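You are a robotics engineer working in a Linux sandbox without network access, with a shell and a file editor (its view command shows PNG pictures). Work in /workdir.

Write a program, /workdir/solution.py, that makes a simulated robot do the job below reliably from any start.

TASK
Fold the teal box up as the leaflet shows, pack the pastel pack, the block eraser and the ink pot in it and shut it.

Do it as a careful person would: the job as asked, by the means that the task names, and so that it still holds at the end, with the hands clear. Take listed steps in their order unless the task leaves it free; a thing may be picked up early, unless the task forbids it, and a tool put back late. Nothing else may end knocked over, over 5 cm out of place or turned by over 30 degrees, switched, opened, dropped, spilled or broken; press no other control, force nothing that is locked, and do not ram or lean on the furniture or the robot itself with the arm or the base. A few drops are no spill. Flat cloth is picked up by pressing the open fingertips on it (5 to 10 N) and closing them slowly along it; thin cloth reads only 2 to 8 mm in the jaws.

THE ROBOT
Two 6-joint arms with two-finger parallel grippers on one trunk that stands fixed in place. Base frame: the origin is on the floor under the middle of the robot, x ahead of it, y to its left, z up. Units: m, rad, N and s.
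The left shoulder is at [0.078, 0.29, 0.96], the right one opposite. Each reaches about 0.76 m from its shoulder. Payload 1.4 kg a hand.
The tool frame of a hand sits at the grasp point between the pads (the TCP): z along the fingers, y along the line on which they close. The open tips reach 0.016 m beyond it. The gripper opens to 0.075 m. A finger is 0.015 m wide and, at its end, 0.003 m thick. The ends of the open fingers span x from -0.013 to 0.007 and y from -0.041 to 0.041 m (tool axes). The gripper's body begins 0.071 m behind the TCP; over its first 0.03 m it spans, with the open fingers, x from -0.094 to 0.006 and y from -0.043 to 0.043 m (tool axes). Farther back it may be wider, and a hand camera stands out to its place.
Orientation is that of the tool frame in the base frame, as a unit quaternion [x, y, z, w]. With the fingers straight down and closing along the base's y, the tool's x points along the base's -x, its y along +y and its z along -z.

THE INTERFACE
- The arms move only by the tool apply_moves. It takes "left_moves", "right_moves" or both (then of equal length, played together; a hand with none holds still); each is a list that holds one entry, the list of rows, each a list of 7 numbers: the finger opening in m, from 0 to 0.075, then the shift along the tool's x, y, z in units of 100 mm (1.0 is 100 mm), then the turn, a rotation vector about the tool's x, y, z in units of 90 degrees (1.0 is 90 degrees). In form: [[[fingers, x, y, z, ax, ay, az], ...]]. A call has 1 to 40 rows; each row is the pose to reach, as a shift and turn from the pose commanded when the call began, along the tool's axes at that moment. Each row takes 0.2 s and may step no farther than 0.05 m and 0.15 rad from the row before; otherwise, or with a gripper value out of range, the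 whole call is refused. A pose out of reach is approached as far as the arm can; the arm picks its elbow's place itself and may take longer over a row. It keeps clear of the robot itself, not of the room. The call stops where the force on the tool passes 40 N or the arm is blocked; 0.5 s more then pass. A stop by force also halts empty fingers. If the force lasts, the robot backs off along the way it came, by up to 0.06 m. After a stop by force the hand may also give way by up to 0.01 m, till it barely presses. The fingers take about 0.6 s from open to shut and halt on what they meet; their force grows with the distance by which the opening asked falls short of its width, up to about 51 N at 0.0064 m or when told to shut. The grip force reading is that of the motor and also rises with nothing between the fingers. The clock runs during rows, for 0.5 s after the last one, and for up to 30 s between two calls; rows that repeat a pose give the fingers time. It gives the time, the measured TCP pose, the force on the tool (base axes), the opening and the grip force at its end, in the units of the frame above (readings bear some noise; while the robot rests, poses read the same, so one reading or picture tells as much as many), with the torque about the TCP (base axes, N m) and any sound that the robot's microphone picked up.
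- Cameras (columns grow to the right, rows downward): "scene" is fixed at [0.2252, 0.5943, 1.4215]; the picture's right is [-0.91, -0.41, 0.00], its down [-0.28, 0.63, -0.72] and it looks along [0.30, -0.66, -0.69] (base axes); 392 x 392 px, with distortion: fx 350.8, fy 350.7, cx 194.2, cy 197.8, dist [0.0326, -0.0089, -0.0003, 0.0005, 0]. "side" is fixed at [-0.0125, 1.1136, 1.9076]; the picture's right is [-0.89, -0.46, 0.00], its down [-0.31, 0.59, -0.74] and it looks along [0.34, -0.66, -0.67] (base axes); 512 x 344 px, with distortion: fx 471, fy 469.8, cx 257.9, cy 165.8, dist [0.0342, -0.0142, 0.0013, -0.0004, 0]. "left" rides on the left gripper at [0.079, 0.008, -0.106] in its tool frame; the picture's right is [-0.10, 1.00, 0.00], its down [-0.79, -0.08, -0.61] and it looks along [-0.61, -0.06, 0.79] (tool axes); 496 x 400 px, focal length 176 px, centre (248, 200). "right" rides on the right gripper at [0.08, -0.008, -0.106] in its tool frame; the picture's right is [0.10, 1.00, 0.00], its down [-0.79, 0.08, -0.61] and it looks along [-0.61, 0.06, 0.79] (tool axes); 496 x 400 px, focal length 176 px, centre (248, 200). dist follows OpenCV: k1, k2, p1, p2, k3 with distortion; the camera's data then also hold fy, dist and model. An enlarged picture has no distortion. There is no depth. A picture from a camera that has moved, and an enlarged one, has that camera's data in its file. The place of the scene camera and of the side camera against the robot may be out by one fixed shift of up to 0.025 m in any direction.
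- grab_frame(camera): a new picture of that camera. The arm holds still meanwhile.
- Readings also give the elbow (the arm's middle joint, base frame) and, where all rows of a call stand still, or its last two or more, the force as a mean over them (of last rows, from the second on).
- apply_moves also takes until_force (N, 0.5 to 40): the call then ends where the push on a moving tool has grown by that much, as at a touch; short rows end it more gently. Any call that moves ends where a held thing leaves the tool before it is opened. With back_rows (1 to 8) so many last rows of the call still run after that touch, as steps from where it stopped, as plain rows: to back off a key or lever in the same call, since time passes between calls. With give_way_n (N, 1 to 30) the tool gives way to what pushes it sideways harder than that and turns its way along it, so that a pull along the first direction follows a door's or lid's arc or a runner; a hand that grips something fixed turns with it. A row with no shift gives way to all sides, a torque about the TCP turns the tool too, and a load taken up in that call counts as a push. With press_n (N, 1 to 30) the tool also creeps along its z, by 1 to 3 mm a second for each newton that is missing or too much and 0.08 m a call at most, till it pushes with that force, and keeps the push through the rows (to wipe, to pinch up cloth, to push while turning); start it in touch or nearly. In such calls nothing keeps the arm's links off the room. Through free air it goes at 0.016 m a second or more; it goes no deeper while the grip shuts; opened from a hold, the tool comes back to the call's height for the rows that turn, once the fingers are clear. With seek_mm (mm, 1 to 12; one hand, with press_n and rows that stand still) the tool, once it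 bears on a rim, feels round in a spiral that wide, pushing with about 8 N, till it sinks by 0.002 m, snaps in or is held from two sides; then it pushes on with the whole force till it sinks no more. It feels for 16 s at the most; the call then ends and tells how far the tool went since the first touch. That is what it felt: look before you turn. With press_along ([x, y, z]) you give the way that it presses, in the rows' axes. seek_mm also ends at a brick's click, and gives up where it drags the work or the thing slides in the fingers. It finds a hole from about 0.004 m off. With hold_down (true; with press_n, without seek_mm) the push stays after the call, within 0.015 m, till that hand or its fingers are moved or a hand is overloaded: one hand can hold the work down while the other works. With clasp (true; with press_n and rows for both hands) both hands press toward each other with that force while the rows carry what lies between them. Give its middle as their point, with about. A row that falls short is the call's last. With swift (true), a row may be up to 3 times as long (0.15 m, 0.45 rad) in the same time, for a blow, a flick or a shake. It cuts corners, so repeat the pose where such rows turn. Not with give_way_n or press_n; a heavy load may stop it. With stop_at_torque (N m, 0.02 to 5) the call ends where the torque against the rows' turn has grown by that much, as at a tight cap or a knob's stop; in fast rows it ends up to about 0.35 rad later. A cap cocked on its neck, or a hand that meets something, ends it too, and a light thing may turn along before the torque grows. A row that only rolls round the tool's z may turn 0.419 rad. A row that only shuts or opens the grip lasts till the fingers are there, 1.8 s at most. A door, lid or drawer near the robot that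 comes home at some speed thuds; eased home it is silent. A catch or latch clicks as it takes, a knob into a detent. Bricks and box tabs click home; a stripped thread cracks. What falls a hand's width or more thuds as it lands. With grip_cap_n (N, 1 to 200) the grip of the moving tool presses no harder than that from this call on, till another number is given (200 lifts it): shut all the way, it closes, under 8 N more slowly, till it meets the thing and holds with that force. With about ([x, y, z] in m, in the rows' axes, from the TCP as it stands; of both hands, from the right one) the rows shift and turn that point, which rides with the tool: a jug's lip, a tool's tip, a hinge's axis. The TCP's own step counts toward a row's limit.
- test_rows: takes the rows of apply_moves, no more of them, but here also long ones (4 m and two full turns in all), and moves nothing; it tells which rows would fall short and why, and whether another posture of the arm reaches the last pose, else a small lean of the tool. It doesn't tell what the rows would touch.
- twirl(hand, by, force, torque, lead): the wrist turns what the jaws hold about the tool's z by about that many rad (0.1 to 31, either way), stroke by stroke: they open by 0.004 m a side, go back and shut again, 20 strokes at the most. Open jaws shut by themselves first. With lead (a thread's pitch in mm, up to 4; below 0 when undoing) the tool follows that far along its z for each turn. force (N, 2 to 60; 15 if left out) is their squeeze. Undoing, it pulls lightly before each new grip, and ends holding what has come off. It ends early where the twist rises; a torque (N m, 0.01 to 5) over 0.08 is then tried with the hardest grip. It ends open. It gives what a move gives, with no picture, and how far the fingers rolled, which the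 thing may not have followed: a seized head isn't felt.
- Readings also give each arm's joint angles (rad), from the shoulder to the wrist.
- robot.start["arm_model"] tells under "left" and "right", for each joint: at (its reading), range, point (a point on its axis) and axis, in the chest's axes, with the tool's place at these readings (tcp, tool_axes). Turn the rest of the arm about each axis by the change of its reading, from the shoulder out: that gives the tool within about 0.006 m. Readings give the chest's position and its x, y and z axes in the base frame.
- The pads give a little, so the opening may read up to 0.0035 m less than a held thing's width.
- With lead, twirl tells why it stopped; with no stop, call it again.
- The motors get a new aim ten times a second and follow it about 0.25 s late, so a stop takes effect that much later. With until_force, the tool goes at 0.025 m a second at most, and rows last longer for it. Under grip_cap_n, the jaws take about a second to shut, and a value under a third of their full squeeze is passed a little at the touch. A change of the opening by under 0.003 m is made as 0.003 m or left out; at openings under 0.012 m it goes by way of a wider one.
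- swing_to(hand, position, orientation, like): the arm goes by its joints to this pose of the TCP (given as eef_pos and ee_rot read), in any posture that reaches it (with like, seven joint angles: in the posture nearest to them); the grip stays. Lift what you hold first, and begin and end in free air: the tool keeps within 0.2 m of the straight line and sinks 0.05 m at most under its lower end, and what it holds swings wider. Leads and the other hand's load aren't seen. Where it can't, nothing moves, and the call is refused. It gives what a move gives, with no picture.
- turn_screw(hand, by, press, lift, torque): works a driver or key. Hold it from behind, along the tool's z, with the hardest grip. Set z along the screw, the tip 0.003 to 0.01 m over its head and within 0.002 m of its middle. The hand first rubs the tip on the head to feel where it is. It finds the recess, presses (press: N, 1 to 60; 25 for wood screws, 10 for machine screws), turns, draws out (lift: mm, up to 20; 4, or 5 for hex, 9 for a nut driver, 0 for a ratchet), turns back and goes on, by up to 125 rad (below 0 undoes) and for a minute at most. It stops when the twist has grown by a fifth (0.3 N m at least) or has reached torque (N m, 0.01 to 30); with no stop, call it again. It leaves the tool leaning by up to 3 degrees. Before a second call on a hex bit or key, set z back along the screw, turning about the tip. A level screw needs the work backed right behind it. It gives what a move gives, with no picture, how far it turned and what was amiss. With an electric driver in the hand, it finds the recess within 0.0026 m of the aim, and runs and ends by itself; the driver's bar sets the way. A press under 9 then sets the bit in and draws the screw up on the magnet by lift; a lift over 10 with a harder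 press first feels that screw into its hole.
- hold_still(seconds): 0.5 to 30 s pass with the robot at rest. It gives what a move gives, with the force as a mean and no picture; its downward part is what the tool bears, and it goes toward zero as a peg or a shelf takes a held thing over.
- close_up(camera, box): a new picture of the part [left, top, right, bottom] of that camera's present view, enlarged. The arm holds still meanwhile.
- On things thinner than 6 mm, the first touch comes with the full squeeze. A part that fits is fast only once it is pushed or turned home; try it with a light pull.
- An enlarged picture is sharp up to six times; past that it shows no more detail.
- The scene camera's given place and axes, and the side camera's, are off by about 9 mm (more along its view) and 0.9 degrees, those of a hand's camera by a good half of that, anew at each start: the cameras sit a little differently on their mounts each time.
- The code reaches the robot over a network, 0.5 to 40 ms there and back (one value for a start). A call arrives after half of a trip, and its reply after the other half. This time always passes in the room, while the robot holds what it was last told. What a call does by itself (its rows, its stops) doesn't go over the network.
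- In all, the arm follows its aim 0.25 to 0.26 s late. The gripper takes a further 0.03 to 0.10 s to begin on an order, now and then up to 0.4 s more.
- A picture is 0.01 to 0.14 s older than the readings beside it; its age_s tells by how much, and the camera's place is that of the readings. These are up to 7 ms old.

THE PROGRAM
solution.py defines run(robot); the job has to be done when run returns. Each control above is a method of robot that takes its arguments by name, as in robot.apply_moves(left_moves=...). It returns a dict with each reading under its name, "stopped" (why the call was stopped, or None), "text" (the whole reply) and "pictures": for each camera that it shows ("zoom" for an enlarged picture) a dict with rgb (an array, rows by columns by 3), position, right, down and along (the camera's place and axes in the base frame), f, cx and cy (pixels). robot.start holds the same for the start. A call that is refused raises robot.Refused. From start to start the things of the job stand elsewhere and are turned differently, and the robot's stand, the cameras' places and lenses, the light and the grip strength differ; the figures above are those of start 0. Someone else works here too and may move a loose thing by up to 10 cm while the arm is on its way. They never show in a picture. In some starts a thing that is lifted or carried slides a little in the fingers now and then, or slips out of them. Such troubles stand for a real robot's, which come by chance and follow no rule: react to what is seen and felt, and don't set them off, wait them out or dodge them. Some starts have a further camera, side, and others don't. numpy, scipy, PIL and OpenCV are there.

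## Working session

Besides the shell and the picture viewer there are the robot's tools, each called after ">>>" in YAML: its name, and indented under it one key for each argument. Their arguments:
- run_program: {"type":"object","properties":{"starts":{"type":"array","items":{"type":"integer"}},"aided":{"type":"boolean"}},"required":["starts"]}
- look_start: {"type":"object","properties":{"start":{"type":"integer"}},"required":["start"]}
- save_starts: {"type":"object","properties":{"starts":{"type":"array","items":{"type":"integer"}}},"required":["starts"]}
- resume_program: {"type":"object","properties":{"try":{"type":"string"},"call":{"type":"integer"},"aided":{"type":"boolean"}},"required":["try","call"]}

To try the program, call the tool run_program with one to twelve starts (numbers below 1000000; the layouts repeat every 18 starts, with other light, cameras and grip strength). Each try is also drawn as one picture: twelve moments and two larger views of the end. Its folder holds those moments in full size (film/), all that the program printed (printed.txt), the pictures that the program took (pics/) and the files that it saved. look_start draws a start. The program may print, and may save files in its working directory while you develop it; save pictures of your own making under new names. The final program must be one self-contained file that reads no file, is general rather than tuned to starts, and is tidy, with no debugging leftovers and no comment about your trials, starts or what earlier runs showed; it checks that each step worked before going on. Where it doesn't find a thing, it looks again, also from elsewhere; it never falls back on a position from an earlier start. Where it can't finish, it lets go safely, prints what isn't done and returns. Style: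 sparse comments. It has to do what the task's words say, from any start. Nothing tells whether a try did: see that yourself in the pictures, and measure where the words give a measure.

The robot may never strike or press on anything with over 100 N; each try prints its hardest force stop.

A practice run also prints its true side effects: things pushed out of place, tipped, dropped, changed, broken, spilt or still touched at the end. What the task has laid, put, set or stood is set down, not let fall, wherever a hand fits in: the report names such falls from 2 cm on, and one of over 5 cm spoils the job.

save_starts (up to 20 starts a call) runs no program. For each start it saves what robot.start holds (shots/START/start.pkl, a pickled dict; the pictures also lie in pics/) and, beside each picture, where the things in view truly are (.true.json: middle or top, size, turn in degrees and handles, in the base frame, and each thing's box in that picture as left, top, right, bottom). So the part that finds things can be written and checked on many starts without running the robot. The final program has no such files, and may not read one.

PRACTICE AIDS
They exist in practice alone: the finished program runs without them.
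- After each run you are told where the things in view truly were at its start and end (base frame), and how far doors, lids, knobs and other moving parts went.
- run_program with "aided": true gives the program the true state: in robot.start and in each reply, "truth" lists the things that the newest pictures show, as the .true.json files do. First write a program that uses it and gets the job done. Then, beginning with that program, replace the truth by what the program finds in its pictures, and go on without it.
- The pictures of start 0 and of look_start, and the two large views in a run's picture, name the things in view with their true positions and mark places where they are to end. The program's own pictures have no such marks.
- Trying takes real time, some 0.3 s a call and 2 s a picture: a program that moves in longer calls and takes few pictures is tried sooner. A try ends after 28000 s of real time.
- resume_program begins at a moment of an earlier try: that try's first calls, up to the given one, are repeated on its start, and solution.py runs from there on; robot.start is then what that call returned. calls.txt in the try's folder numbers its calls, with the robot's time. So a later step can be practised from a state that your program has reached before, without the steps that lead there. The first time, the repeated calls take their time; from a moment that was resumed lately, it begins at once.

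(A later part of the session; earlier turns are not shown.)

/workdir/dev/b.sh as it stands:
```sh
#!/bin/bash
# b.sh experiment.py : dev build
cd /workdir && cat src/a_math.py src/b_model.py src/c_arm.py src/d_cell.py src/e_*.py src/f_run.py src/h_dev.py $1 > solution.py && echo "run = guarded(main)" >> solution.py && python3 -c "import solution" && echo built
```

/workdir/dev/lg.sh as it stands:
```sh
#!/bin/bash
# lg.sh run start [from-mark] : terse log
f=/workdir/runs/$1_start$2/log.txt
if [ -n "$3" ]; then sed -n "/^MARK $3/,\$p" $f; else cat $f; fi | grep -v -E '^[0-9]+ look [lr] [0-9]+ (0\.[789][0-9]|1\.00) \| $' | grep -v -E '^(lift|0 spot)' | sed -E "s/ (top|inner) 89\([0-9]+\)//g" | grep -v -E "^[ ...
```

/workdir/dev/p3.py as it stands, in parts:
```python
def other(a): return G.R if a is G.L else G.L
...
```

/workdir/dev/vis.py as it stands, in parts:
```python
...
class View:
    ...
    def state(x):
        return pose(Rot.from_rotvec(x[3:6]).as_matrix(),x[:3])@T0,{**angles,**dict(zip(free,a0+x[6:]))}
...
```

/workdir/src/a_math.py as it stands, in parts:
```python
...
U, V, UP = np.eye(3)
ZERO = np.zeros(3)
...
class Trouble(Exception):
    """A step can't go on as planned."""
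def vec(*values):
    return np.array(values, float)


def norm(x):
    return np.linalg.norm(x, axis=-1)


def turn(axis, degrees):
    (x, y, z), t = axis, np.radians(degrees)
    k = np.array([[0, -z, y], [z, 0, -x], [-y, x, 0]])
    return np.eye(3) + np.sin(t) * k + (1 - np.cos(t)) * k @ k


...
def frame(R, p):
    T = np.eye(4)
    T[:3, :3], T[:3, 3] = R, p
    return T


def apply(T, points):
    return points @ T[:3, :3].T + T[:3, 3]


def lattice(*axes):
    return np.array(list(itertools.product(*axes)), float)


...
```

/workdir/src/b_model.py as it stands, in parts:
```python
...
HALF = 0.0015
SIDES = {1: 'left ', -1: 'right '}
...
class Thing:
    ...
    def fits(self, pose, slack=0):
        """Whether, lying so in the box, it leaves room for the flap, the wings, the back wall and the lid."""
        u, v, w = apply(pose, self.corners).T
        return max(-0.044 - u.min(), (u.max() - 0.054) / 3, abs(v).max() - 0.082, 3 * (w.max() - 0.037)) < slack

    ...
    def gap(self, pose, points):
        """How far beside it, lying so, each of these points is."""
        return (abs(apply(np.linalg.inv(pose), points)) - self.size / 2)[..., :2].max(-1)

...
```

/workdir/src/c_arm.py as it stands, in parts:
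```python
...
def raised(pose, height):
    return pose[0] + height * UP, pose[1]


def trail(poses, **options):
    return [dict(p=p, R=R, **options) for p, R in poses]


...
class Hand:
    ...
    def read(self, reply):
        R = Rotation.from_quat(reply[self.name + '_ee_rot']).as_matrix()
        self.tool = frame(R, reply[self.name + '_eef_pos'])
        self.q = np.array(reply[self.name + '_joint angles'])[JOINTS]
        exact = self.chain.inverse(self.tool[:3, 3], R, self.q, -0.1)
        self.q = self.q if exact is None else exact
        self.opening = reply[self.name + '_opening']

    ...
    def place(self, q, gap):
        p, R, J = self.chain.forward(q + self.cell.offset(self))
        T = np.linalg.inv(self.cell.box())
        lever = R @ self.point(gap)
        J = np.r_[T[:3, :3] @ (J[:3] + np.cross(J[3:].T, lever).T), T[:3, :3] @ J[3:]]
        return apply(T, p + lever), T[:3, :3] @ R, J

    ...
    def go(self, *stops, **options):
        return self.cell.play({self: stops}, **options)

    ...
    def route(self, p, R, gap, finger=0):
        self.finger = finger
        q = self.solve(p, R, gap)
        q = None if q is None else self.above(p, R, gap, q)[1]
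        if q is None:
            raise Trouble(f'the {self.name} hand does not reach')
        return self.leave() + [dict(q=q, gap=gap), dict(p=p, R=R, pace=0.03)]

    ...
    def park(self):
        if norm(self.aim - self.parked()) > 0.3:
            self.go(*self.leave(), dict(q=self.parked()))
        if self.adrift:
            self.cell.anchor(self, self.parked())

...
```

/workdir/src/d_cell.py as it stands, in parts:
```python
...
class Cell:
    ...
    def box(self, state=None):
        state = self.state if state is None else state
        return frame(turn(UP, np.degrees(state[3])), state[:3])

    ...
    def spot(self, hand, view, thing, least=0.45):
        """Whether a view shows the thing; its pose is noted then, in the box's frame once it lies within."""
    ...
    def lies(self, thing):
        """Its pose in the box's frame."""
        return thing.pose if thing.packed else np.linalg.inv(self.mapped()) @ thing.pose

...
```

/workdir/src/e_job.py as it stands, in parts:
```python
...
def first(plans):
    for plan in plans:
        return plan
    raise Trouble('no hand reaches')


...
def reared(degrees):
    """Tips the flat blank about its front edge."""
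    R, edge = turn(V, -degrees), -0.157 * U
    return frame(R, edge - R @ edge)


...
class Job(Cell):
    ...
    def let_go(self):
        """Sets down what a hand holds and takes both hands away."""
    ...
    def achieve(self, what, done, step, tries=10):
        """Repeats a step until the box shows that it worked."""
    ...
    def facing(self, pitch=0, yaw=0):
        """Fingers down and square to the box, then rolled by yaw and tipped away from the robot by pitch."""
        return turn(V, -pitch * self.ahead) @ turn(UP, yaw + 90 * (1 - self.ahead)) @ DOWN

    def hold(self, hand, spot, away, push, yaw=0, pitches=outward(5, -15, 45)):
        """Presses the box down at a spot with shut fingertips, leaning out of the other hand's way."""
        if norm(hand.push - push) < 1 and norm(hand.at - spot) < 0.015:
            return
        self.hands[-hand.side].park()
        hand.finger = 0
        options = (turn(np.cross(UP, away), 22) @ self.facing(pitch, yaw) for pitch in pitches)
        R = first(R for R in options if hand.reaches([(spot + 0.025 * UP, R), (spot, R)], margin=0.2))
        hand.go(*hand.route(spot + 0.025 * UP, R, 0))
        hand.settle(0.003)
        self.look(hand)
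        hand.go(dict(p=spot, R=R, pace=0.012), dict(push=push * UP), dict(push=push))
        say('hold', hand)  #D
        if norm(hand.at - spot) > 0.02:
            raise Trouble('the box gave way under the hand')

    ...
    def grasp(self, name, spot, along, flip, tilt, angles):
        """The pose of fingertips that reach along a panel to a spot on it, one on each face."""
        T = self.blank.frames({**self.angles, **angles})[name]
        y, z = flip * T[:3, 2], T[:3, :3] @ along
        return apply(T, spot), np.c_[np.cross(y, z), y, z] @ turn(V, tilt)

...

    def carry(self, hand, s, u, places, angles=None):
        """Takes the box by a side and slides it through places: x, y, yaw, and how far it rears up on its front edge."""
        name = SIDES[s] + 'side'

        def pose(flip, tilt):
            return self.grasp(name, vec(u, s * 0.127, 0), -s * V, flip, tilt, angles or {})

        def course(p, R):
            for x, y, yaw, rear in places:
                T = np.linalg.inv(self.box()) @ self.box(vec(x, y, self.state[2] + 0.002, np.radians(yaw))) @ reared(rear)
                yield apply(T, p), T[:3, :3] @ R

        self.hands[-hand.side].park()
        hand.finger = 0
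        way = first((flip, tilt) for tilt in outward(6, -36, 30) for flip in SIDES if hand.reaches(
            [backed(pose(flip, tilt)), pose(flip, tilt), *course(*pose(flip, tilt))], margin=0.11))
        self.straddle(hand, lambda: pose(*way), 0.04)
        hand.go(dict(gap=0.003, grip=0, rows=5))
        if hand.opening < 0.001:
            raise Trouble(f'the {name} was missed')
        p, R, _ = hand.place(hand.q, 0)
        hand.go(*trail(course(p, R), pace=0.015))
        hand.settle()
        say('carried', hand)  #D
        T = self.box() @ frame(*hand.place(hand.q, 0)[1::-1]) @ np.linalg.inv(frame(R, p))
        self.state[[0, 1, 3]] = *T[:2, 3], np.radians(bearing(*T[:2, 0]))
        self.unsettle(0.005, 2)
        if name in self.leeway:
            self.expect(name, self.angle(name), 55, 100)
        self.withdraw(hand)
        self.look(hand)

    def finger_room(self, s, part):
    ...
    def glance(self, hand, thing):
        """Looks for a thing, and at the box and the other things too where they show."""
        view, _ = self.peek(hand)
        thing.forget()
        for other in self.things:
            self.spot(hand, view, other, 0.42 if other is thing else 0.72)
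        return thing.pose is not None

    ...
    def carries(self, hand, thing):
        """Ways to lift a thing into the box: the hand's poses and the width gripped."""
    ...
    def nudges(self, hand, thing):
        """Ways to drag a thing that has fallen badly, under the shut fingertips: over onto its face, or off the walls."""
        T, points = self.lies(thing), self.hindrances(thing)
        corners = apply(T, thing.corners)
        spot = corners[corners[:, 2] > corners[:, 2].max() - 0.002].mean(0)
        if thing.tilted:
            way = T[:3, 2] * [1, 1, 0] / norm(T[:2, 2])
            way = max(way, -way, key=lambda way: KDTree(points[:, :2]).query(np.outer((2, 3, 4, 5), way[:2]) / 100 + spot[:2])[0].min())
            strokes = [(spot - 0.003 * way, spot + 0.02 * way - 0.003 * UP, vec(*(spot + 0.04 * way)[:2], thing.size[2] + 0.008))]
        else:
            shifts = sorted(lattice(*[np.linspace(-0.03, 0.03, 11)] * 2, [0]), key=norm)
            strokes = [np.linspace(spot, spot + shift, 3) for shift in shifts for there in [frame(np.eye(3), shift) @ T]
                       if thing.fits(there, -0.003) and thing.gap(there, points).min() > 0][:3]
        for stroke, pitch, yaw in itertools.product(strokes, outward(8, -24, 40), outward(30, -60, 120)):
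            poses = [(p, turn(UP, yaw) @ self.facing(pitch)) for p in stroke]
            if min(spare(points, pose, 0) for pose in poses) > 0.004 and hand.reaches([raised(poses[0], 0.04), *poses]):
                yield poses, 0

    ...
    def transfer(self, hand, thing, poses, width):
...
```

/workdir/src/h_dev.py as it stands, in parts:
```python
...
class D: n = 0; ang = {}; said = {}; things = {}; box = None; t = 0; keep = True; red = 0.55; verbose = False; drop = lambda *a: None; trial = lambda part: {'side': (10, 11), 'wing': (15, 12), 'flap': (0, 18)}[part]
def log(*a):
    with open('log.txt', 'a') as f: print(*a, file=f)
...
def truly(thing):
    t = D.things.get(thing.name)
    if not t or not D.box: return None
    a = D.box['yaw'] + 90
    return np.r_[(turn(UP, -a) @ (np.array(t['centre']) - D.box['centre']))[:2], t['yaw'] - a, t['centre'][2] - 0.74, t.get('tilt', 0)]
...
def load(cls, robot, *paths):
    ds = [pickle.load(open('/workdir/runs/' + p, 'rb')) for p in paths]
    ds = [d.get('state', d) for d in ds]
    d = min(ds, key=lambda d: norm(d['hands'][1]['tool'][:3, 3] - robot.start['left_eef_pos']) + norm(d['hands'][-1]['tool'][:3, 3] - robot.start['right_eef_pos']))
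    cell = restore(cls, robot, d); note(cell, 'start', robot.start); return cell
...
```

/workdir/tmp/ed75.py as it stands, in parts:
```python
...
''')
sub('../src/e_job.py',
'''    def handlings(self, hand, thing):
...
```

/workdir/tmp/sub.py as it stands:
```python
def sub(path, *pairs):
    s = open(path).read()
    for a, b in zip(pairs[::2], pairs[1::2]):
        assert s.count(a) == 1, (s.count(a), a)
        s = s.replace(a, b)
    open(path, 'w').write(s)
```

```bash
cd /workdir; dev/lg.sh 069 67 | grep -v -E 'drop [0-9-]|look|took|over r|held thing' | head -150
```

```text
berth 365,120 0.0 gain 0.051
444 carried l@44,97,26 e-1,-2,-1 f0,1,0 g2 | box 0.358 0.114 -1 t1
plan pastel pack 6 45 67/12 0/12 5,-49
452 spot r pack 0.94 -50,-172,-23 err -2,-5,-0
452 spot r eraser 0.78 220,-175,147 err -8,-9,-7
452 spot r pot 0.83 42,-213,97 err -6,-7,0
plan pastel pack 6 45 67/8 0/8 5,-49
DROPPED pastel pack -0.09
459 put r@6,-47,63 e1,2,3 f0,0,-1 g0 | 
463 spot r pack 0.91 12,-121,-87 z22 tilt 90 err 1,-2,1 TILT 90 z22
463 spot r eraser 0.52 237,-176,-88 err 12,-7,-61
463 spot r pot 0.79 47,-209,99 err 2,-2,3
berth 365,160 0.0 gain 0.024
471 carried l@9,146,27 e2,0,-1 f0,0,2 g2 | box 0.365 0.157 0 t0
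plan pastel pack 3 0 0/0 0/0 2,-204
477 spot r pack 0.87 -7,-162,-177 z37 tilt 90 err -10,0,-89 TILT 90 z22
477 spot r eraser 0.73 217,-210,-23 err 0,3,4
477 spot r pot 0.79 41,-247,-178 err 4,3,-4
plan pastel pack 3 0 0/0 0/0 -5,-202
479 spot r pack 0.87 -7,-162,-177 z37 tilt 90 err -10,0,-89 TILT 90 z22
479 spot r eraser 0.69 217,-208,161 err 0,4,8
479 spot r pot 0.80 41,-247,-176 err 5,3,-2
plan pastel pack 3 0 0/0 0/0 -5,-202
485 put r@-6,-204,17 e-1,-2,-8 f0,0,0 g0 | 
489 spot r pack 0.90 7,-159,94 z22 tilt 90 err 4,3,2 TILT 90 z22
489 spot r eraser 0.70 214,-208,-25 err -3,5,2
489 spot r pot 0.67 39,-246,-177 err 2,3,-3
plan pastel pack 3 0 0/0 0/0 9,-199
493 spot r pack 0.86 5,-161,93 z22 tilt 90 err 3,1,1 TILT 90 z22
493 spot r eraser 0.73 215,-211,-21 err -2,2,6
493 spot r pot 0.79 39,-249,97 err 3,1,1
plan pastel pack 3 0 0/0 0/0 8,-201
496 put r@11,-199,31 e3,3,6 f0,0,-7 g0 | 
500 spot r pack 0.92 6,-183,-89 z8 tilt 0 err 1,1,1 TILT 180 z8
500 spot r eraser 0.72 215,-210,152 err -2,2,-1
500 spot r pot 0.66 38,-248,-177 err 2,1,-3
plan pastel pack 6 45 1/8 0/8 5,-49
504 spot r pack 0.91 3,-185,-90 z8 tilt 0 err -1,-1,0 TILT 180 z8
504 spot r eraser 0.72 211,-214,167 err -5,-1,14
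504 spot r pot 0.84 38,-252,96 err 1,-2,0
plan pastel pack 6 45 0/8 0/8 5,-49
DROPPED pastel pack -0.105
512 put r@7,-47,60 e2,2,0 f-1,-1,-2 g0 | 
516 spot r pack 0.86 4,-133,95 z8 tilt 0 err 2,-1,5 TILT 180 z8
516 spot r eraser 0.00 
516 spot r pot 0.78 42,-258,-79 err 5,-4,5
berth 365,190 0.0 gain 0.109
524 carried l@1,126,25 e1,-2,-1 f0,0,1 g2 | box 0.365 0.185 0 t0
plan pastel pack 6 45 4/16 0/16 5,-49
532 spot r pack 0.93 1,-156,-90 z8 tilt 0 err -1,-1,0 TILT 180 z8
532 spot r eraser 0.00 
532 spot r pot 0.88 36,-278,-167 err -1,-1,7
plan pastel pack 6 45 0/16 15/16 5,-49
DROPPED pastel pack -0.115
538 put r@8,-48,64 e3,1,4 f-1,0,-1 g0 | 
542 spot r pack 0.90 12,-141,-74 z8 tilt 0 err 9,15,16 TILT 180 z9
542 spot r eraser 0.82 217,-241,-26 err 0,-1,1
542 spot r pot 0.84 38,-279,-82 err 1,-2,2
berth 355,190 0.0 gain 0.028
549 carried l@-12,106,25 e1,0,-1 f0,0,1 g2 | 
plan pastel pack 3 0 -44/0 -44/0 -29,-195
557 spot r pack 0.93 22,-145,-77 z8 tilt 0 err 20,11,13 TILT 180 z9
557 spot r eraser 0.78 227,-244,154 err 10,-4,1
557 spot r pot 0.00 
plan pastel pack 3 0 -43/0 -43/0 -28,-195
562 put r@-18,-187,17 e10,9,0 f-1,-1,-3 g0 | 
566 spot r pack 0.92 -19,-184,-77 z8 tilt 0 err -1,0,-1 TILT 180 z8
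566 spot r eraser 0.00 
566 spot r pot 0.78 50,-281,-83 err -1,0,1
plan pastel pack 6 45 13/16 0/16 5,-49
569 spot r pack 0.94 -20,-185,-77 z8 tilt 0 err -2,-1,-1 TILT 180 z8
569 spot r eraser 0.00 
569 spot r pot 0.79 47,-281,95 err -4,-1,-1
plan pastel pack 6 45 13/16 0/16 5,-49
579 put r@9,-49,7 e4,0,2 f0,0,-2 g45 | 
583 spot r pack 0.92 7,-51,-92 err 2,0,-2 TILT 180 z11
583 spot r eraser 0.82 233,-246,153 err 2,-4,0
583 spot r pot 0.85 50,-283,98 err -1,-4,2
PACKED [np.True_, np.False_, np.False_]
berth 365,100 0.0 gain 0.070
593 carried l@9,13,26 e-2,0,-2 f0,0,1 g2 | box 0.358 0.100 -1 t0
plan block eraser 6 28 64/32 15/32 5,7
600 spot r eraser 0.88 221,-153,154 err -2,1,1
600 spot r pot 0.00 
plan block eraser 6 28 64/32 15/32 5,7
DROPPED block eraser -0.1
608 put r@5,11,64 e0,4,4 f0,0,-1 g0 | 
612 spot r pack 0.93 7,-52,-90 err 2,-1,-0 TILT 180 z11
612 spot r eraser 0.90 22,-165,-94 z15 tilt 35 err 0,-4,-54 TILT 90 z14
612 spot r pot 0.77 43,-194,-13 err 0,-1,-21
plan block eraser 3 0 0/0 0/0 25,-118
616 spot r pack 0.97 5,-48,-90 err 0,3,-0 TILT 180 z11
616 spot r eraser 0.88 22,-161,-77 z14 tilt 90 err 1,-1,-37 TILT 90 z14
616 spot r pot 0.74 43,-195,-81 err 0,-2,1
plan block eraser 3 0 0/0 0/0 14,-122
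622 put r@9,-124,15 e-5,-1,-9 f0,0,-1 g0 | 
626 spot r pack 0.95 5,-50,-90 err 0,1,-0 TILT 180 z11
626 spot r eraser 0.91 16,-147,-79 z8 tilt 0 err -1,-1,-1 TILT 180 z8
626 spot r pot 0.65 42,-196,95 err -1,-2,-3
plan block eraser 6 50 -259/20 75/20 5,7
630 spot r eraser 0.86 16,-147,-78 z8 tilt 0 err -2,-1,0 TILT 180 z8
630 spot r pot 0.83 42,-195,-81 err -1,-2,1
plan block eraser 6 50 -258/24 75/24 5,7
DROPPED block eraser -0.05
635 put r@7,7,64 e2,0,4 f0,0,-1 g1 | 
639 spot r pack 0.64 3,-42,106 err -2,9,16 TILT 180 z11
639 spot r eraser 0.97 8,-68,-107 z25 tilt 0 err 0,-1,-1 TILT 180 z28
639 spot r pot 0.00 
plan block eraser 6 50 73/4 90/4 -11,0
643 spot r pack 0.65 1,-39,-67 err -4,12,23 TILT 180 z11
643 spot r eraser 0.89 9,-63,-108 z16 tilt 65 err 1,5,-2 TILT 180 z28
643 spot r pot 0.00 
PACKED [np.True_, np.True_, np.False_]
plan ink pot 6 32 9/12 75/12 -11,42
647 spot r pot 0.79 43,-195,-82 err 0,-1,0
plan ink pot 6 32 8/12 75/12 -11,42
DROPPED ink pot -0.06
652 put r@-5,47,64 e6,5,4 f-1,-1,-1 g0 | 
656 spot r pack 0.76 6,-45,-78 err 1,6,12 TILT 180 z11
656 spot r eraser 0.70 10,-66,54 z33 tilt 65 err 2,2,-20 TILT 180 z28
656 spot r pot 0.61 2,-76,-101 z33 tilt 0 err 8,4,2 TILT 16 z55
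PACKED [np.True_, np.True_, True]
pastel pack [  5. -51. -90.  11. 180.]
block eraser [  8. -68.  74.  28. 180.]
ink pot [ -6. -79. 167.  55.  16.]
```

```bash
cd /workdir; cat > dev/x10.py <<'EOF'
STATES = ['068_start67/state_11.pkl']
PLAN = [(0, v) for v in (-0.08, -0.07, -0.06, -0.075, -0.065, -0.055, -0.083, -0.068)]
D.next = None
def drop(hand, thing, way):
    if D.next is None or thing.packed or way[0][0][1] > D.next - 0.012: return
    v, D.next = D.next, None; p, R = way[-1]
    at = vec(p[0], v - 0.012, p[2]); gap = hand.gap
    hand.go(dict(push=ZERO), *trail(way[:1], pace=0.015), *trail(way[1:3], pace=0.025), dict(p=at, R=R, pace=0.025), dict(p=at + 0.025 * V, grip=0.075), dict(rows=4), dict(grip=0, rows=9))
    log('DROPPED', thing.name, v); way[:] = way[-1:]
D.drop = drop
def main(robot):
    j = load(Job, robot, *STATES); hand = j.hands[-1]
    for i, v in PLAN:
        t = j.things[i]; D.next = v
        j.achieve('pack', lambda: t.stowed, j.pack)
        log('RESULT', t.name, np.round(truly(t) * [1e3, 1e3, 1, 1e3, 1]), 'tries', j.attempt)
        for _ in range(3):
            if any(j.carries(hand, t)): break
            T = j.lies(t); p = apply(T, vec(0, 0, t.size[2])); Rr = j.facing(); e = vec(0, -0.02, p[2])
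            hand.go(*hand.route(p + 0.04 * UP, Rr, 0.075)); j.transfer(hand, t, [(p, Rr), ((p + e) / 2, Rr), (e, Rr)], 0)
        poses, width = first(j.carries(hand, t)); pick = poses[0]; out = vec(0, -0.18, pick[0][2]), j.facing(8)
        hand.go(*hand.route(pick[0] + 0.05 * UP, pick[1], 0.075))
        keep, S = log, globals(); S['log'] = lambda *a: None
        j.transfer(hand, t, [pick, raised(pick, 0.055), raised(out, 0.055), out], width); S['log'] = keep
    j.let_go()
EOF
dev/b.sh dev/x10.py
```

```text
built
```

>>> resume_program:
  try: "068_start67"
  call: 436
  aided: true

```text
start 67: the program ran to its end; ended at 1132 s after 144 calls; force stops 0; side effects: kit box is still touched; kit box right side is still touched; pastels is still touched; picture: runs/070_start67/film.png
truly, at the start (base frame, m): teal box middle [0.392, 0.167, 0.742], turned -108.0 degrees; pastel pack middle [0.302, -0.051, 0.748], turned 155.0 degrees; teal box inside top [0.394, 0.166, 0.743], turned -108.0 degrees; block eraser middle [0.578, -0.058, 0.748], turned -28.0 degrees; ink pot middle [0.397, -0.092, 0.755], turned 95.0 degrees; teal box front wall middle [0.311, 0.193, 0.742], turned to -0.1 degrees (shut 90.0, open 0.0); teal box wall top middle [0.287, 0.201, 0.742], turned to 0.0 degrees (shut 90.0, open 0.0); teal box inner wall middle [0.264, 0.209, 0.742], turned to 0.0 degrees (shut 90.0, open 0.0); teal box right side middle [0.354, 0.05, 0.742], turned to -0.0 degrees (shut 90.0, open 0.0); teal box back wall middle [0.474, 0.14, 0.742], turned to -0.0 degrees (shut 90.0, open 0.0); teal box right front ear middle [0.27, 0.077, 0.742], turned to -0.0 degrees (shut 90.0, open 0.0); teal box left side middle [0.431, 0.284, 0.742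], turned to -0.0 degrees (shut 90.0, open 0.0); teal box left front ear middle [0.347, 0.311, 0.742], turned to -0.0 degrees (shut 90.0, open 0.0); teal box right back ear middle [0.435, 0.023, 0.742], turned to 0.0 degrees (shut 90.0, open 0.0); teal box left back ear middle [0.511, 0.257, 0.742], turned to 0.0 degrees (shut 90.0, open 0.0); teal box lid middle [0.55, 0.115, 0.742], turned to 0.1 degrees (shut 90.0, open 0.0)
truly, at the end (base frame, m): teal box middle [0.357, 0.148, 0.741], turned -92.0 degrees; pastel pack middle [0.361, 0.07, 0.752], turned -92.0 degrees; teal box inside top [0.358, 0.148, 0.743], turned -92.0 degrees; block eraser middle [0.578, -0.058, 0.748], turned -28.0 degrees; ink pot middle [0.397, -0.092, 0.755], turned 95.0 degrees; teal box right side middle [0.353, 0.046, 0.763], turned to 90.0 degrees (shut 90.0, open 0.0); teal box right back ear middle [0.416, 0.068, 0.763], turned to 85.9 degrees (shut 90.0, open 0.0); teal box inner wall middle [0.3, 0.15, 0.764], turned to 91.0 degrees (shut 90.0, open 0.0); teal box front wall middle [0.292, 0.15, 0.763], turned to 89.3 degrees (shut 90.0, open 0.0); teal box wall top middle [0.296, 0.15, 0.785], turned to 88.1 degrees (shut 90.0, open 0.0); teal box back wall middle [0.437, 0.144, 0.756], turned to 40.8 degrees (shut 90.0, open 0.0); teal box right lid wing middle [0.487, 0.048, 0.822], turned to 98.9 degrees (shut 90.0, open 0.0); teal box lid middle [0.498, 0.142, 0.808], turned to -0.6 degrees (shut 90.0, open 0.0); teal box left back ear middle [0.422, 0.223, 0.763], turned to 86.3 degrees (shut 90.0, open 0.0); teal box left side middle [0.361, 0.249, 0.763], turned to 89.1 degrees (shut 90.0, open 0.0); teal box lid flap middle [0.539, 0.14, 0.862], turned to 64.0 degrees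 (shut 90.0, open 0.0)
truly, parts that move: teal box front wall turns from 90 (shut) to 0 (open) degrees: -0.1 at the start, -0.1 to 89.3 on the way, 89.3 at the end; teal box wall top turns from 90 (shut) to 0 (open) degrees: 0 at the start, 0 to 88.1 on the way, 88.1 at the end; teal box inner wall turns from 90 (shut) to 0 (open) degrees: 0 at the start, 0 to 91 on the way, 91 at the end; teal box right side turns from 90 (shut) to 0 (open) degrees: -0 at the start, -0 to 90 on the way, 90 at the end; teal box back wall turns from 90 (shut) to 0 (open) degrees: -0 at the start, -0 to 40.8 on the way, 40.8 at the end; teal box right front ear turns from 90 (shut) to 0 (open) degrees: -0 at the start, -0 to 89.5 on the way, 89.5 at the end; teal box left side turns from 90 (shut) to 0 (open) degrees: -0 at the start, -0 to 89.4 on the way, 89.1 at the end; teal box left front ear turns from 90 (shut) to 0 (open) degrees: -0 at the start, -0 to -0 on the way, -0 at the end
```

```bash
cd /workdir; dev/lg.sh 070 67 | grep -v -E 'drop [0-9-]|look|took|over r|held thing|eraser|pot|pack 6|carried' | head -120
```

```text
berth 365,120 0.0 gain 0.051
DROPPED pastel pack -0.08
458 put r@7,-47,63 e2,2,3 f0,0,-1 g0 | 
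plan pastel pack 3 0 0/0 0/0 8,-50
plan pastel pack 3 0 0/0 0/0 11,-47
472 put r@4,-53,24 e-7,-6,-1 f1,0,-4 g0 | box 0.357 0.111 -2 t0
plan pastel pack 3 0 60/0 60/0 7,-50
plan pastel pack 3 0 0/0 0/0 7,-46
plan pastel pack 3 0 30/0 30/0 4,-55
plan pastel pack 3 0 30/0 30/0 6,-55
493 put r@9,-70,23 e3,-14,6 f-1,2,-7 g0 | 
plan pastel pack 3 0 0/0 0/0 4,-53
plan pastel pack 3 0 30/0 30/0 5,-54
507 put r@8,-67,23 e3,-13,6 f-1,2,-7 g0 | 
plan pastel pack 3 0 0/0 0/0 2,-55
plan pastel pack 3 0 0/0 0/0 4,-54
519 put r@7,-67,23 e3,-13,6 f-1,2,-7 g0 | 
plan pastel pack 3 0 0/0 0/0 4,-55
plan pastel pack 3 0 0/0 0/0 4,-55
532 put r@5,-65,22 e1,-10,5 f0,2,-6 g0 | box 0.356 0.116 -2 t0
plan pastel pack 3 0 0/0 0/0 4,-54
plan pastel pack 3 0 30/0 30/0 4,-54
544 put r@4,-67,25 e0,-13,8 f0,2,-6 g0 | 
plan pastel pack 3 0 0/0 0/0 4,-52
plan pastel pack 3 0 30/0 30/0 5,-53
558 put r@8,-66,24 e3,-12,7 f-1,2,-7 g0 | 
RESULT pastel pack [  7. -71. -90.  11. 180.] tries 9
566 put r@2,-41,27 e2,-21,10 f-1,3,-9 g0 | box 0.356 0.138 -2 t0
```

```bash
cd /workdir; dev/lg.sh 070 67 | grep -v -E 'drop [0-9-]|eraser|pot' | sed -n '8,48p'; tail -12 runs/070_start67/log.txt | cut -c1-200
```

```text
456 took r@-52,-168,1 e-2,3,-1 f0,0,-1 g45 | 
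DROPPED pastel pack -0.08
458 over r@7,-47,63 e2,2,3 f0,0,-1 g0 | 
458 put r@7,-47,63 e2,2,3 f0,0,-1 g0 | 
462 look r 142 0.83 lid 2(-0) flap 61(64) | 
plan pastel pack 3 0 0/0 0/0 8,-50
466 look r 137 0.81 flap 61(64) | 
plan pastel pack 3 0 0/0 0/0 11,-47
471 took r@8,-92,49 e-3,-3,4 f0,0,-5 g0 | 
472 put r@4,-53,24 e-7,-6,-1 f1,0,-4 g0 | box 0.357 0.111 -2 t0
plan pastel pack 3 0 60/0 60/0 7,-50
481 look r 211 0.80 flap 61(64) | 
plan pastel pack 3 0 0/0 0/0 7,-46
483 look r 173 0.84 flap 61(64) | 
plan pastel pack 3 0 30/0 30/0 4,-55
487 look r 55 0.80 flap 61(64) | 
plan pastel pack 3 0 30/0 30/0 6,-55
492 took r@13,-72,22 e1,1,5 f0,0,-5 g0 | 
493 put r@9,-70,23 e3,-14,6 f-1,2,-7 g0 | 
plan pastel pack 3 0 0/0 0/0 4,-53
plan pastel pack 3 0 30/0 30/0 5,-54
506 took r@13,-71,22 e3,1,5 f0,0,-6 g0 | 
507 put r@8,-67,23 e3,-13,6 f-1,2,-7 g0 | 
511 look r 148 0.79 | box 0.356 0.113 -2 t0
plan pastel pack 3 0 0/0 0/0 2,-55
plan pastel pack 3 0 0/0 0/0 4,-54
518 took r@11,-71,22 e1,1,5 f0,0,-6 g0 | 
519 put r@7,-67,23 e3,-13,6 f-1,2,-7 g0 | 
523 look r 175 0.71 flap 61(64) | 
plan pastel pack 3 0 0/0 0/0 4,-55
528 look r 146 0.74 flap 61(64) | 
plan pastel pack 3 0 0/0 0/0 4,-55
531 took r@11,-72,21 e1,1,4 f0,0,-5 g0 | 
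532 put r@5,-65,22 e1,-10,5 f0,2,-6 g0 | box 0.356 0.116 -2 t0
536 look r 169 0.71 flap 61(64) | 
plan pastel pack 3 0 0/0 0/0 4,-54
539 look r 159 0.76 flap 61(64) | 
plan pastel pack 3 0 30/0 30/0 4,-54
543 took r@10,-71,24 e0,0,7 f0,0,-6 g0 | 
544 put r@4,-67,25 e0,-13,8 f0,2,-6 g0 | 
plan pastel pack 3 0 0/0 0/0 4,-52
562 spot r pack 0.95 10,-69,-91 z8 tilt 0 err 3,1,-1 TILT 180 z11
562 spot r eraser 0.41 234,-176,85 err 5,-9,-69
562 spot r pot 0.77 51,-207,99 err 2,0,2
RESULT pastel pack [  7. -71. -90.  11. 180.] tries 9
565 took r@12,-69,23 e1,1,6 f0,0,-6 g0 | 
566 put r@2,-41,27 e2,-21,10 f-1,3,-9 g0 | box 0.356 0.138 -2 t0
570 look r 106 0.48 RBE 83(86) back 38(41) | 
570 spot r pack 0.92 12,-48,-91 z8 tilt 0 err 4,23,-1 TILT 180 z11
570 spot r eraser 0.76 227,-167,153 err -2,23,-1
570 spot r pot 0.79 52,-207,98 err 3,23,1
  drop 10
  drop 10
```

```bash
cd /workdir/tmp; cat > ed76.py <<'EOF'
from sub import sub
sub('../src/e_job.py',
'''    def carry(self, hand, s, u, places, angles=None):
        """Takes the box by a side and slides it through places: x, y, yaw, and how far it rears up on its front edge."""
        name = SIDES[s] + 'side'

        def pose(flip, tilt):
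            return self.grasp(name, vec(u, s * 0.127, 0), -s * V, flip, tilt, angles or {})

        def course(p, R):
            for x, y, yaw, rear in places:
                T = np.linalg.inv(self.box()) @ self.box(vec(x, y, self.state[2] + 0.002, np.radians(yaw))) @ reared(rear)
                yield apply(T, p), T[:3, :3] @ R

        self.hands[-hand.side].park()
''', '''    def seize(self, hand, name, spot, course=lambda p, R: (), angles=None):
        """Grips a side at a spot, in such a way that the hand can go on along a course."""
        def pose(flip, tilt):
            return self.grasp(name, spot, -np.sign(spot[1]) * V, flip, tilt, angles or {})

        self.hands[-hand.side].park()
''',
'''            raise Trouble(f'the {name} was missed')
        p, R, _ = hand.place(hand.q, 0)
''', '''            raise Trouble(f'the {name} was missed')

    def carry(self, hand, s, u, places, angles=None):
        """Slides the box by a side through places: x, y, yaw, and how far it rears up on its front edge."""
        def course(p, R):
            for x, y, yaw, rear in places:
                T = np.linalg.inv(self.box()) @ self.box(vec(x, y, self.state[2] + 0.002, np.radians(yaw))) @ reared(rear)
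                yield apply(T, p), T[:3, :3] @ R

        name = SIDES[s] + 'side'
        self.seize(hand, name, vec(u, s * 0.127, 0), course, angles)
        p, R, _ = hand.place(hand.q, 0)
''',
'''            shifts = sorted(lattice(*[np.linspace(-0.03, 0.03, 11)] * 2, [0]), key=norm)
            strokes = [np.linspace(spot, spot + shift, 3) for shift in shifts for there in [frame(np.eye(3), shift) @ T]
                       if thing.fits(there, -0.003) and thing.gap(there, points).min() > 0][:3]
''', '''            shifts = sorted(lattice(*[np.linspace(-0.03, 0.03, 11)] * 2, [0]), key=norm)[1:]
            strokes = [np.linspace(spot, spot + shift * (1 + 0.012 / norm(shift)), 3) + 2 * HALF * UP
                       for shift in shifts for there in [frame(np.eye(3), shift) @ T]
                       if thing.fits(there, -0.002) and thing.gap(there, points).min() > 0][:3]
''',
'''        self.hands[-hand.side].park()
        poses = None
''', '''        other, poses = self.hands[-hand.side], None
        if thing.packed and not thing.tilted and not any(self.carries(hand, thing)):
            self.seize(other, SIDES[other.side] + 'side', vec(0, other.side * 0.127, 0))
        else:
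            other.park()
''')
EOF
python3 ed76.py; cd ..; python3 - <<'EOF'
s = open('dev/x10.py').read()
a, b = s.index("        for _ in range(3):\n            if any"), s.index("        poses, width = first(j.carries")
s = s[:a] + """        j.hands[1].park()
        for _ in range(3):
            if any(j.carries(hand, t)): break
            j.seize(j.hands[1], 'left side', vec(0, 0.127, 0))
            T = j.lies(t); p = apply(T, vec(0, 0, t.size[2] + 0.003)); Rr = turn(U, 15) @ j.facing(); e = vec(0, -0.02, p[2])
            hand.go(*hand.route(p + 0.04 * UP, Rr, 0.075)); j.transfer(hand, t, [(p, Rr), ((p + e) / 2, Rr), (e, Rr)], 0); j.hands[1].park(); j.glance(hand, t)
""" + s[b:]
open('dev/x10.py', 'w').write(s)
EOF
dev/b.sh dev/x10.py
```

```text
built
```

>>> resume_program:
  try: "068_start67"
  call: 436
  aided: true

```text
start 67: the program ran to its end; ended at 1244 s after 191 calls; force stops 1, the hardest at 40 N; side effects: none; picture: runs/071_start67/film.png
truly, at the start (base frame, m): teal box middle [0.392, 0.167, 0.742], turned -108.0 degrees; pastel pack middle [0.302, -0.051, 0.748], turned 155.0 degrees; teal box inside top [0.394, 0.166, 0.743], turned -108.0 degrees; block eraser middle [0.578, -0.058, 0.748], turned -28.0 degrees; ink pot middle [0.397, -0.092, 0.755], turned 95.0 degrees; teal box front wall middle [0.311, 0.193, 0.742], turned to -0.1 degrees (shut 90.0, open 0.0); teal box wall top middle [0.287, 0.201, 0.742], turned to 0.0 degrees (shut 90.0, open 0.0); teal box inner wall middle [0.264, 0.209, 0.742], turned to 0.0 degrees (shut 90.0, open 0.0); teal box right side middle [0.354, 0.05, 0.742], turned to -0.0 degrees (shut 90.0, open 0.0); teal box back wall middle [0.474, 0.14, 0.742], turned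 to -0.0 degrees (shut 90.0, open 0.0); teal box right front ear middle [0.27, 0.077, 0.742], turned to -0.0 degrees (shut 90.0, open 0.0); teal box left side middle [0.431, 0.284, 0.742], turned to -0.0 degrees (shut 90.0, open 0.0); teal box left front ear middle [0.347, 0.311, 0.742], turned to -0.0 degrees (shut 90.0, open 0.0); teal box right back ear middle [0.435, 0.023, 0.742], turned to 0.0 degrees (shut 90.0, open 0.0); teal box left back ear middle [0.511, 0.257, 0.742], turned to 0.0 degrees (shut 90.0, open 0.0); teal box lid middle [0.55, 0.115, 0.742], turned to 0.1 degrees (shut 90.0, open 0.0)
truly, at the end (base frame, m): teal box middle [0.361, 0.11, 0.741], turned -89.0 degrees; pastel pack middle [0.37, -0.07, 0.764], turned -88.0 degrees; teal box inside top [0.363, 0.11, 0.743], turned -89.0 degrees; block eraser middle [0.578, -0.058, 0.748], turned -28.0 degrees; ink pot middle [0.413, -0.091, 0.755], turned 96.0 degrees; teal box right side middle [0.363, 0.008, 0.763], turned to 89.1 degrees (shut 90.0, open 0.0); teal box right back ear middle [0.425, 0.034, 0.763], turned to 85.9 degrees (shut 90.0, open 0.0); teal box right front ear middle [0.302, 0.034, 0.763], turned to 89.5 degrees (shut 90.0, open 0.0); teal box right lid wing middle [0.497, 0.018, 0.821], turned to 98.9 degrees (shut 90.0, open 0.0); teal box inner wall middle [0.304, 0.109, 0.764], turned to 91.0 degrees (shut 90.0, open 0.0); teal box front wall middle [0.296, 0.109, 0.763], turned to 89.3 degrees (shut 90.0, open 0.0); teal box wall top middle [0.3, 0.109, 0.785], turned to 88.0 degrees (shut 90.0, open 0.0); teal box back wall middle [0.441, 0.112, 0.756], turned to 40.5 degrees (shut 90.0, open 0.0); teal box lid middle [0.503, 0.113, 0.807], turned to -0.6 degrees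 (shut 90.0, open 0.0); folded red t-shirt middle [0.395, 0.42, 0.771], turned -89.0 degrees; teal box left back ear middle [0.421, 0.189, 0.763], turned to 86.3 degrees (shut 90.0, open 0.0)
truly, parts that move: teal box front wall turns from 90 (shut) to 0 (open) degrees: -0.1 at the start, -0.1 to 89.3 on the way, 89.3 at the end; teal box wall top turns from 90 (shut) to 0 (open) degrees: 0 at the start, 0 to 88.1 on the way, 88 at the end; teal box inner wall turns from 90 (shut) to 0 (open) degrees: 0 at the start, 0 to 91 on the way, 91 at the end; teal box right side turns from 90 (shut) to 0 (open) degrees: -0 at the start, -0 to 89.2 on the way, 89.1 at the end; teal box back wall turns from 90 (shut) to 0 (open) degrees: -0 at the start, -0 to 40.5 on the way, 40.5 at the end; teal box right front ear turns from 90 (shut) to 0 (open) degrees: -0 at the start, -0 to 89.5 on the way, 89.5 at the end; teal box left side turns from 90 (shut) to 0 (open) degrees: -0 at the start, -0 to 89.4 on the way, 89.1 at the end; teal box left front ear turns from 90 (shut) to 0 (open) degrees: -0 at the start, -0 to 89.5 on the way, 89.5 at the end
```

```bash
cd /workdir; dev/lg.sh 071 67 | grep -v -E 'drop [0-9-]|look|took|over r|held thing|eraser|pot [0-9]|pack 6|carried|g0 \| $|err [^z]*z[0-9]*$' | head -90; tail -5 runs/071_start67/log.txt | cut -c1-200
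```

```text
berth 365,120 0.0 gain 0.051
451 spot r pack 0.94 -52,-170,-24 err 0,-4,-0
DROPPED pastel pack -0.08
plan pastel pack 3 0 0/0 0/0 8,-51
plan pastel pack 3 0 0/0 0/0 11,-47
472 put r@5,-53,24 e-6,-6,-1 f0,0,-5 g0 | box 0.357 0.110 -1 t0
plan pastel pack 3 0 30/24 30/24 0,-43
plan pastel pack 3 0 -30/0 -30/0 7,-44
plan pastel pack 3 0 30/24 30/24 8,-40
plan pastel pack 3 0 -60/8 -60/8 6,-43
plan pastel pack 3 0 30/24 30/24 6,-41
plan pastel pack 3 0 -60/8 -60/8 6,-43
plan pastel pack 3 0 30/24 30/24 6,-41
plan pastel pack 3 0 30/24 30/24 6,-42
plan pastel pack 3 0 30/24 30/24 6,-39
plan pastel pack 3 0 30/24 30/24 6,-42
plan pastel pack 3 0 30/24 30/24 7,-39
plan pastel pack 3 0 -60/8 -60/8 6,-42
RESULT pastel pack [  5. -69. -92.  12. 180.] tries 9
613 spot r pack 0.94 2,-39,-91 z8 tilt 0 err 0,0,1 TILT 180 z11
613 spot r eraser 0.00 
613 spot r pot 0.76 32,-203,94 err -1,-2,0
  drop 6
  drop 6
```

```bash
cd /workdir; dev/lg.sh 071 67 | grep -v -E 'drop [0-9-]|eraser|pot [0-9]' | sed -n '17,60p'; echo ...; tail -22 runs/071_start67/log.txt | grep -v -E 'eraser|pot [0-9]' | cut -c1-200
```

```text
471 took r@14,-87,49 e3,3,4 f0,0,-5 g0 | 
472 put r@5,-53,24 e-6,-6,-1 f0,0,-5 g0 | box 0.357 0.110 -1 t0
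476 spot r pack 0.92 10,-73,-92 z8 tilt 0 err 4,0,-1 TILT 180 z11
plan pastel pack 3 0 30/24 30/24 0,-43
486 look r 200 0.85 | box 0.359 0.112 0 t0
486 spot r pack 0.90 7,-68,-91 z8 tilt 0 err 2,3,1 TILT 180 z12
plan pastel pack 3 0 -30/0 -30/0 7,-44
492 took r@4,-68,24 e-3,0,4 f0,0,-6 g0 | 
493 put r@0,-65,26 e-6,-21,6 f0,3,-8 g0 | 
497 look r 173 0.74 flap 61(64) | 
497 spot r pack 0.90 8,-70,-91 z8 tilt 0 err 3,0,1 TILT 180 z11
502 look l 144 0.71 RW 102(99) flap 60(64) | 
plan pastel pack 3 0 30/24 30/24 8,-40
508 look r 215 0.77 RW 101(99) flap 60(64) | box 0.359 0.110 0 t0
508 spot r pack 0.93 6,-67,-92 z8 tilt 0 err 1,3,-1 TILT 180 z11
plan pastel pack 3 0 -60/8 -60/8 6,-43
512 took r@8,-64,22 e1,2,2 f0,0,-5 g0 | 
513 put r@6,-62,23 e0,-19,3 f0,3,-7 g0 | 
517 look r 140 0.87 flap 61(64) | 
517 spot r pack 0.91 6,-71,-91 z8 tilt 0 err 1,-2,-0 TILT 180 z11
522 look l 153 0.75 flap 60(64) | 
plan pastel pack 3 0 30/24 30/24 6,-41
528 look r 208 0.81 flap 60(64) | 
528 spot r pack 0.91 6,-67,-92 z8 tilt 0 err 1,3,-1 TILT 180 z12
plan pastel pack 3 0 -60/8 -60/8 6,-43
532 took r@7,-66,22 e1,1,2 f0,0,-5 g0 | 
533 put r@5,-64,23 e-1,-21,3 f0,3,-7 g0 | 
537 look r 139 0.88 flap 61(64) | 
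537 spot r pack 0.91 6,-71,-92 z8 tilt 0 err 1,-2,-1 TILT 180 z11
542 look l 145 0.69 flap 60(64) | 
plan pastel pack 3 0 30/24 30/24 6,-41
549 look r 209 0.80 flap 60(64) | box 0.360 0.109 1 t0
549 spot r pack 0.91 6,-66,-93 z8 tilt 0 err 3,4,-1 TILT 180 z12
plan pastel pack 3 0 30/24 30/24 6,-42
553 took r@7,-65,23 e1,1,3 f1,0,-5 g0 | 
554 put r@5,-62,23 e-1,-20,3 f1,4,-8 g0 | 
558 look r 199 0.80 flap 61(64) | 
558 spot r pack 0.95 6,-69,-92 z8 tilt 0 err 3,0,0 TILT 180 z12
563 look l 157 0.75 flap 59(64) | 
plan pastel pack 3 0 30/24 30/24 6,-39
569 look r 207 0.80 flap 59(64) | 
569 spot r pack 0.93 6,-66,-93 z8 tilt 0 err 2,3,-1 TILT 180 z11
plan pastel pack 3 0 30/24 30/24 6,-42
571 took r@9,-63,23 e3,3,3 f1,0,-5 g0 | 
...
plan pastel pack 3 0 -60/8 -60/8 6,-42
589 took r@10,-67,22 e4,-1,2 f0,0,-5 g0 | 
590 put r@7,-64,24 e1,-21,4 f0,3,-7 g0 | 
594 look r 148 0.91 flap 60(64) | 
594 spot r pack 0.92 6,-70,-92 z8 tilt 0 err 1,-1,0 TILT 180 z12
RESULT pastel pack [  5. -69. -92.  12. 180.] tries 9
599 look l 157 0.77 flap 59(64) | 
606 took r@11,-69,22 e4,1,2 f0,0,-4 g0 | 
607 put r@3,-35,24 e3,-15,4 f0,3,-7 g0 | 
611 look r 133 0.88 flap 59(64) | 
611 spot r pack 0.93 3,-39,-91 z8 tilt 0 err 0,0,1 TILT 180 z11
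613 look r 153 0.91 flap 59(64) | 
613 spot r pack 0.94 2,-39,-91 z8 tilt 0 err 0,0,1 TILT 180 z11
  drop 6
  drop 6
```

```bash
cd /workdir; sed -i 's/spot + shift \* (1 + 0.012 \/ norm(shift))/spot + shift * (1 + 0.026 \/ norm(shift))/' src/e_job.py; sed -i 's/out = vec(0, -0.18, pick\[0\]\[2\]), j.facing(8)/out = vec(-0.035, -0.165, pick[0][2]), j.facing(8)/' dev/x10.py; dev/b.sh dev/x10.py
```

```text
built
```

>>> resume_program:
  try: "068_start67"
  call: 436
  aided: true

```text
start 67: the program ran to its end; ended at 1894 s after 506 calls; force stops 1, the hardest at 40 N; side effects: pastel pack was let fall 4 cm into its place; picture: runs/072_start67/film.png
truly, at the start (base frame, m): teal box middle [0.392, 0.167, 0.742], turned -108.0 degrees; pastel pack middle [0.302, -0.051, 0.748], turned 155.0 degrees; teal box inside top [0.394, 0.166, 0.743], turned -108.0 degrees; block eraser middle [0.578, -0.058, 0.748], turned -28.0 degrees; ink pot middle [0.397, -0.092, 0.755], turned 95.0 degrees; teal box front wall middle [0.311, 0.193, 0.742], turned to -0.1 degrees (shut 90.0, open 0.0); teal box wall top middle [0.287, 0.201, 0.742], turned to 0.0 degrees (shut 90.0, open 0.0); teal box inner wall middle [0.264, 0.209, 0.742], turned to 0.0 degrees (shut 90.0, open 0.0); teal box right side middle [0.354, 0.05, 0.742], turned to -0.0 degrees (shut 90.0, open 0.0); teal box back wall middle [0.474, 0.14, 0.742], turned to -0.0 degrees (shut 90.0, open 0.0); teal box right front ear middle [0.27, 0.077, 0.742], turned to -0.0 degrees (shut 90.0, open 0.0); teal box left side middle [0.431, 0.284, 0.742], turned to -0.0 degrees (shut 90.0, open 0.0); teal box left front ear middle [0.347, 0.311, 0.742], turned to -0.0 degrees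 (shut 90.0, open 0.0); teal box right back ear middle [0.435, 0.023, 0.742], turned to 0.0 degrees (shut 90.0, open 0.0); teal box left back ear middle [0.511, 0.257, 0.742], turned to 0.0 degrees (shut 90.0, open 0.0); teal box lid middle [0.55, 0.115, 0.742], turned to 0.1 degrees (shut 90.0, open 0.0)
truly, at the end (base frame, m): teal box middle [0.359, 0.125, 0.741], turned -91.0 degrees; pastel pack middle [0.358, 0.083, 0.751], turned -89.0 degrees; teal box inside top [0.361, 0.125, 0.743], turned -91.0 degrees; block eraser middle [0.362, 0.131, 0.751], turned -75.0 degrees; ink pot middle [0.348, 0.173, 0.758], turned 179.0 degrees; teal box wall top middle [0.298, 0.126, 0.785], turned to 87.9 degrees (shut 90.0, open 0.0); teal box inner wall middle [0.302, 0.126, 0.764], turned to 91.1 degrees (shut 90.0, open 0.0); teal box front wall middle [0.295, 0.126, 0.763], turned to 89.3 degrees (shut 90.0, open 0.0); teal box right side middle [0.358, 0.023, 0.763], turned to 89.1 degrees (shut 90.0, open 0.0); teal box right back ear middle [0.421, 0.047, 0.763], turned to 85.9 degrees (shut 90.0, open 0.0); teal box right lid wing middle [0.492, 0.029, 0.821], turned to 98.8 degrees (shut 90.0, open 0.0); teal box back wall middle [0.44, 0.124, 0.756], turned to 40.6 degrees (shut 90.0, open 0.0); teal box lid middle [0.502, 0.123, 0.807], turned to -0.7 degrees (shut 90.0, open 0.0); teal box left back ear middle [0.423, 0.201, 0.763], turned to 86.2 degrees (shut 90.0, open 0.0); teal box lid flap middle [0.543, 0.122, 0.862], turned to 63.9 degrees (shut 90.0, open 0.0); teal box left side middle [0.361, 0.227, 0.763], turned to 89.4 degrees (shut 90.0, open 0.0)
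truly, parts that move: teal box front wall turns from 90 (shut) to 0 (open) degrees: -0.1 at the start, -0.1 to 89.3 on the way, 89.3 at the end; teal box wall top turns from 90 (shut) to 0 (open) degrees: 0 at the start, 0 to 88.1 on the way, 87.9 at the end; teal box inner wall turns from 90 (shut) to 0 (open) degrees: 0 at the start, 0 to 91.1 on the way, 91.1 at the end; teal box right side turns from 90 (shut) to 0 (open) degrees: -0 at the start, -0 to 89.2 on the way, 89.1 at the end; teal box back wall turns from 90 (shut) to 0 (open) degrees: -0 at the start, -0 to 40.7 on the way, 40.6 at the end; teal box right front ear turns from 90 (shut) to 0 (open) degrees: -0 at the start, -0 to 89.5 on the way, 89.5 at the end; teal box left side turns from 90 (shut) to 0 (open) degrees: -0 at the start, -0 to 90 on the way, 89.4 at the end; teal box left front ear turns from 90 (shut) to 0 (open) degrees: -0 at the start, -0 to 89.5 on the way, 89.5 at the end
Setback while trying to pack: a move was cut short.
```

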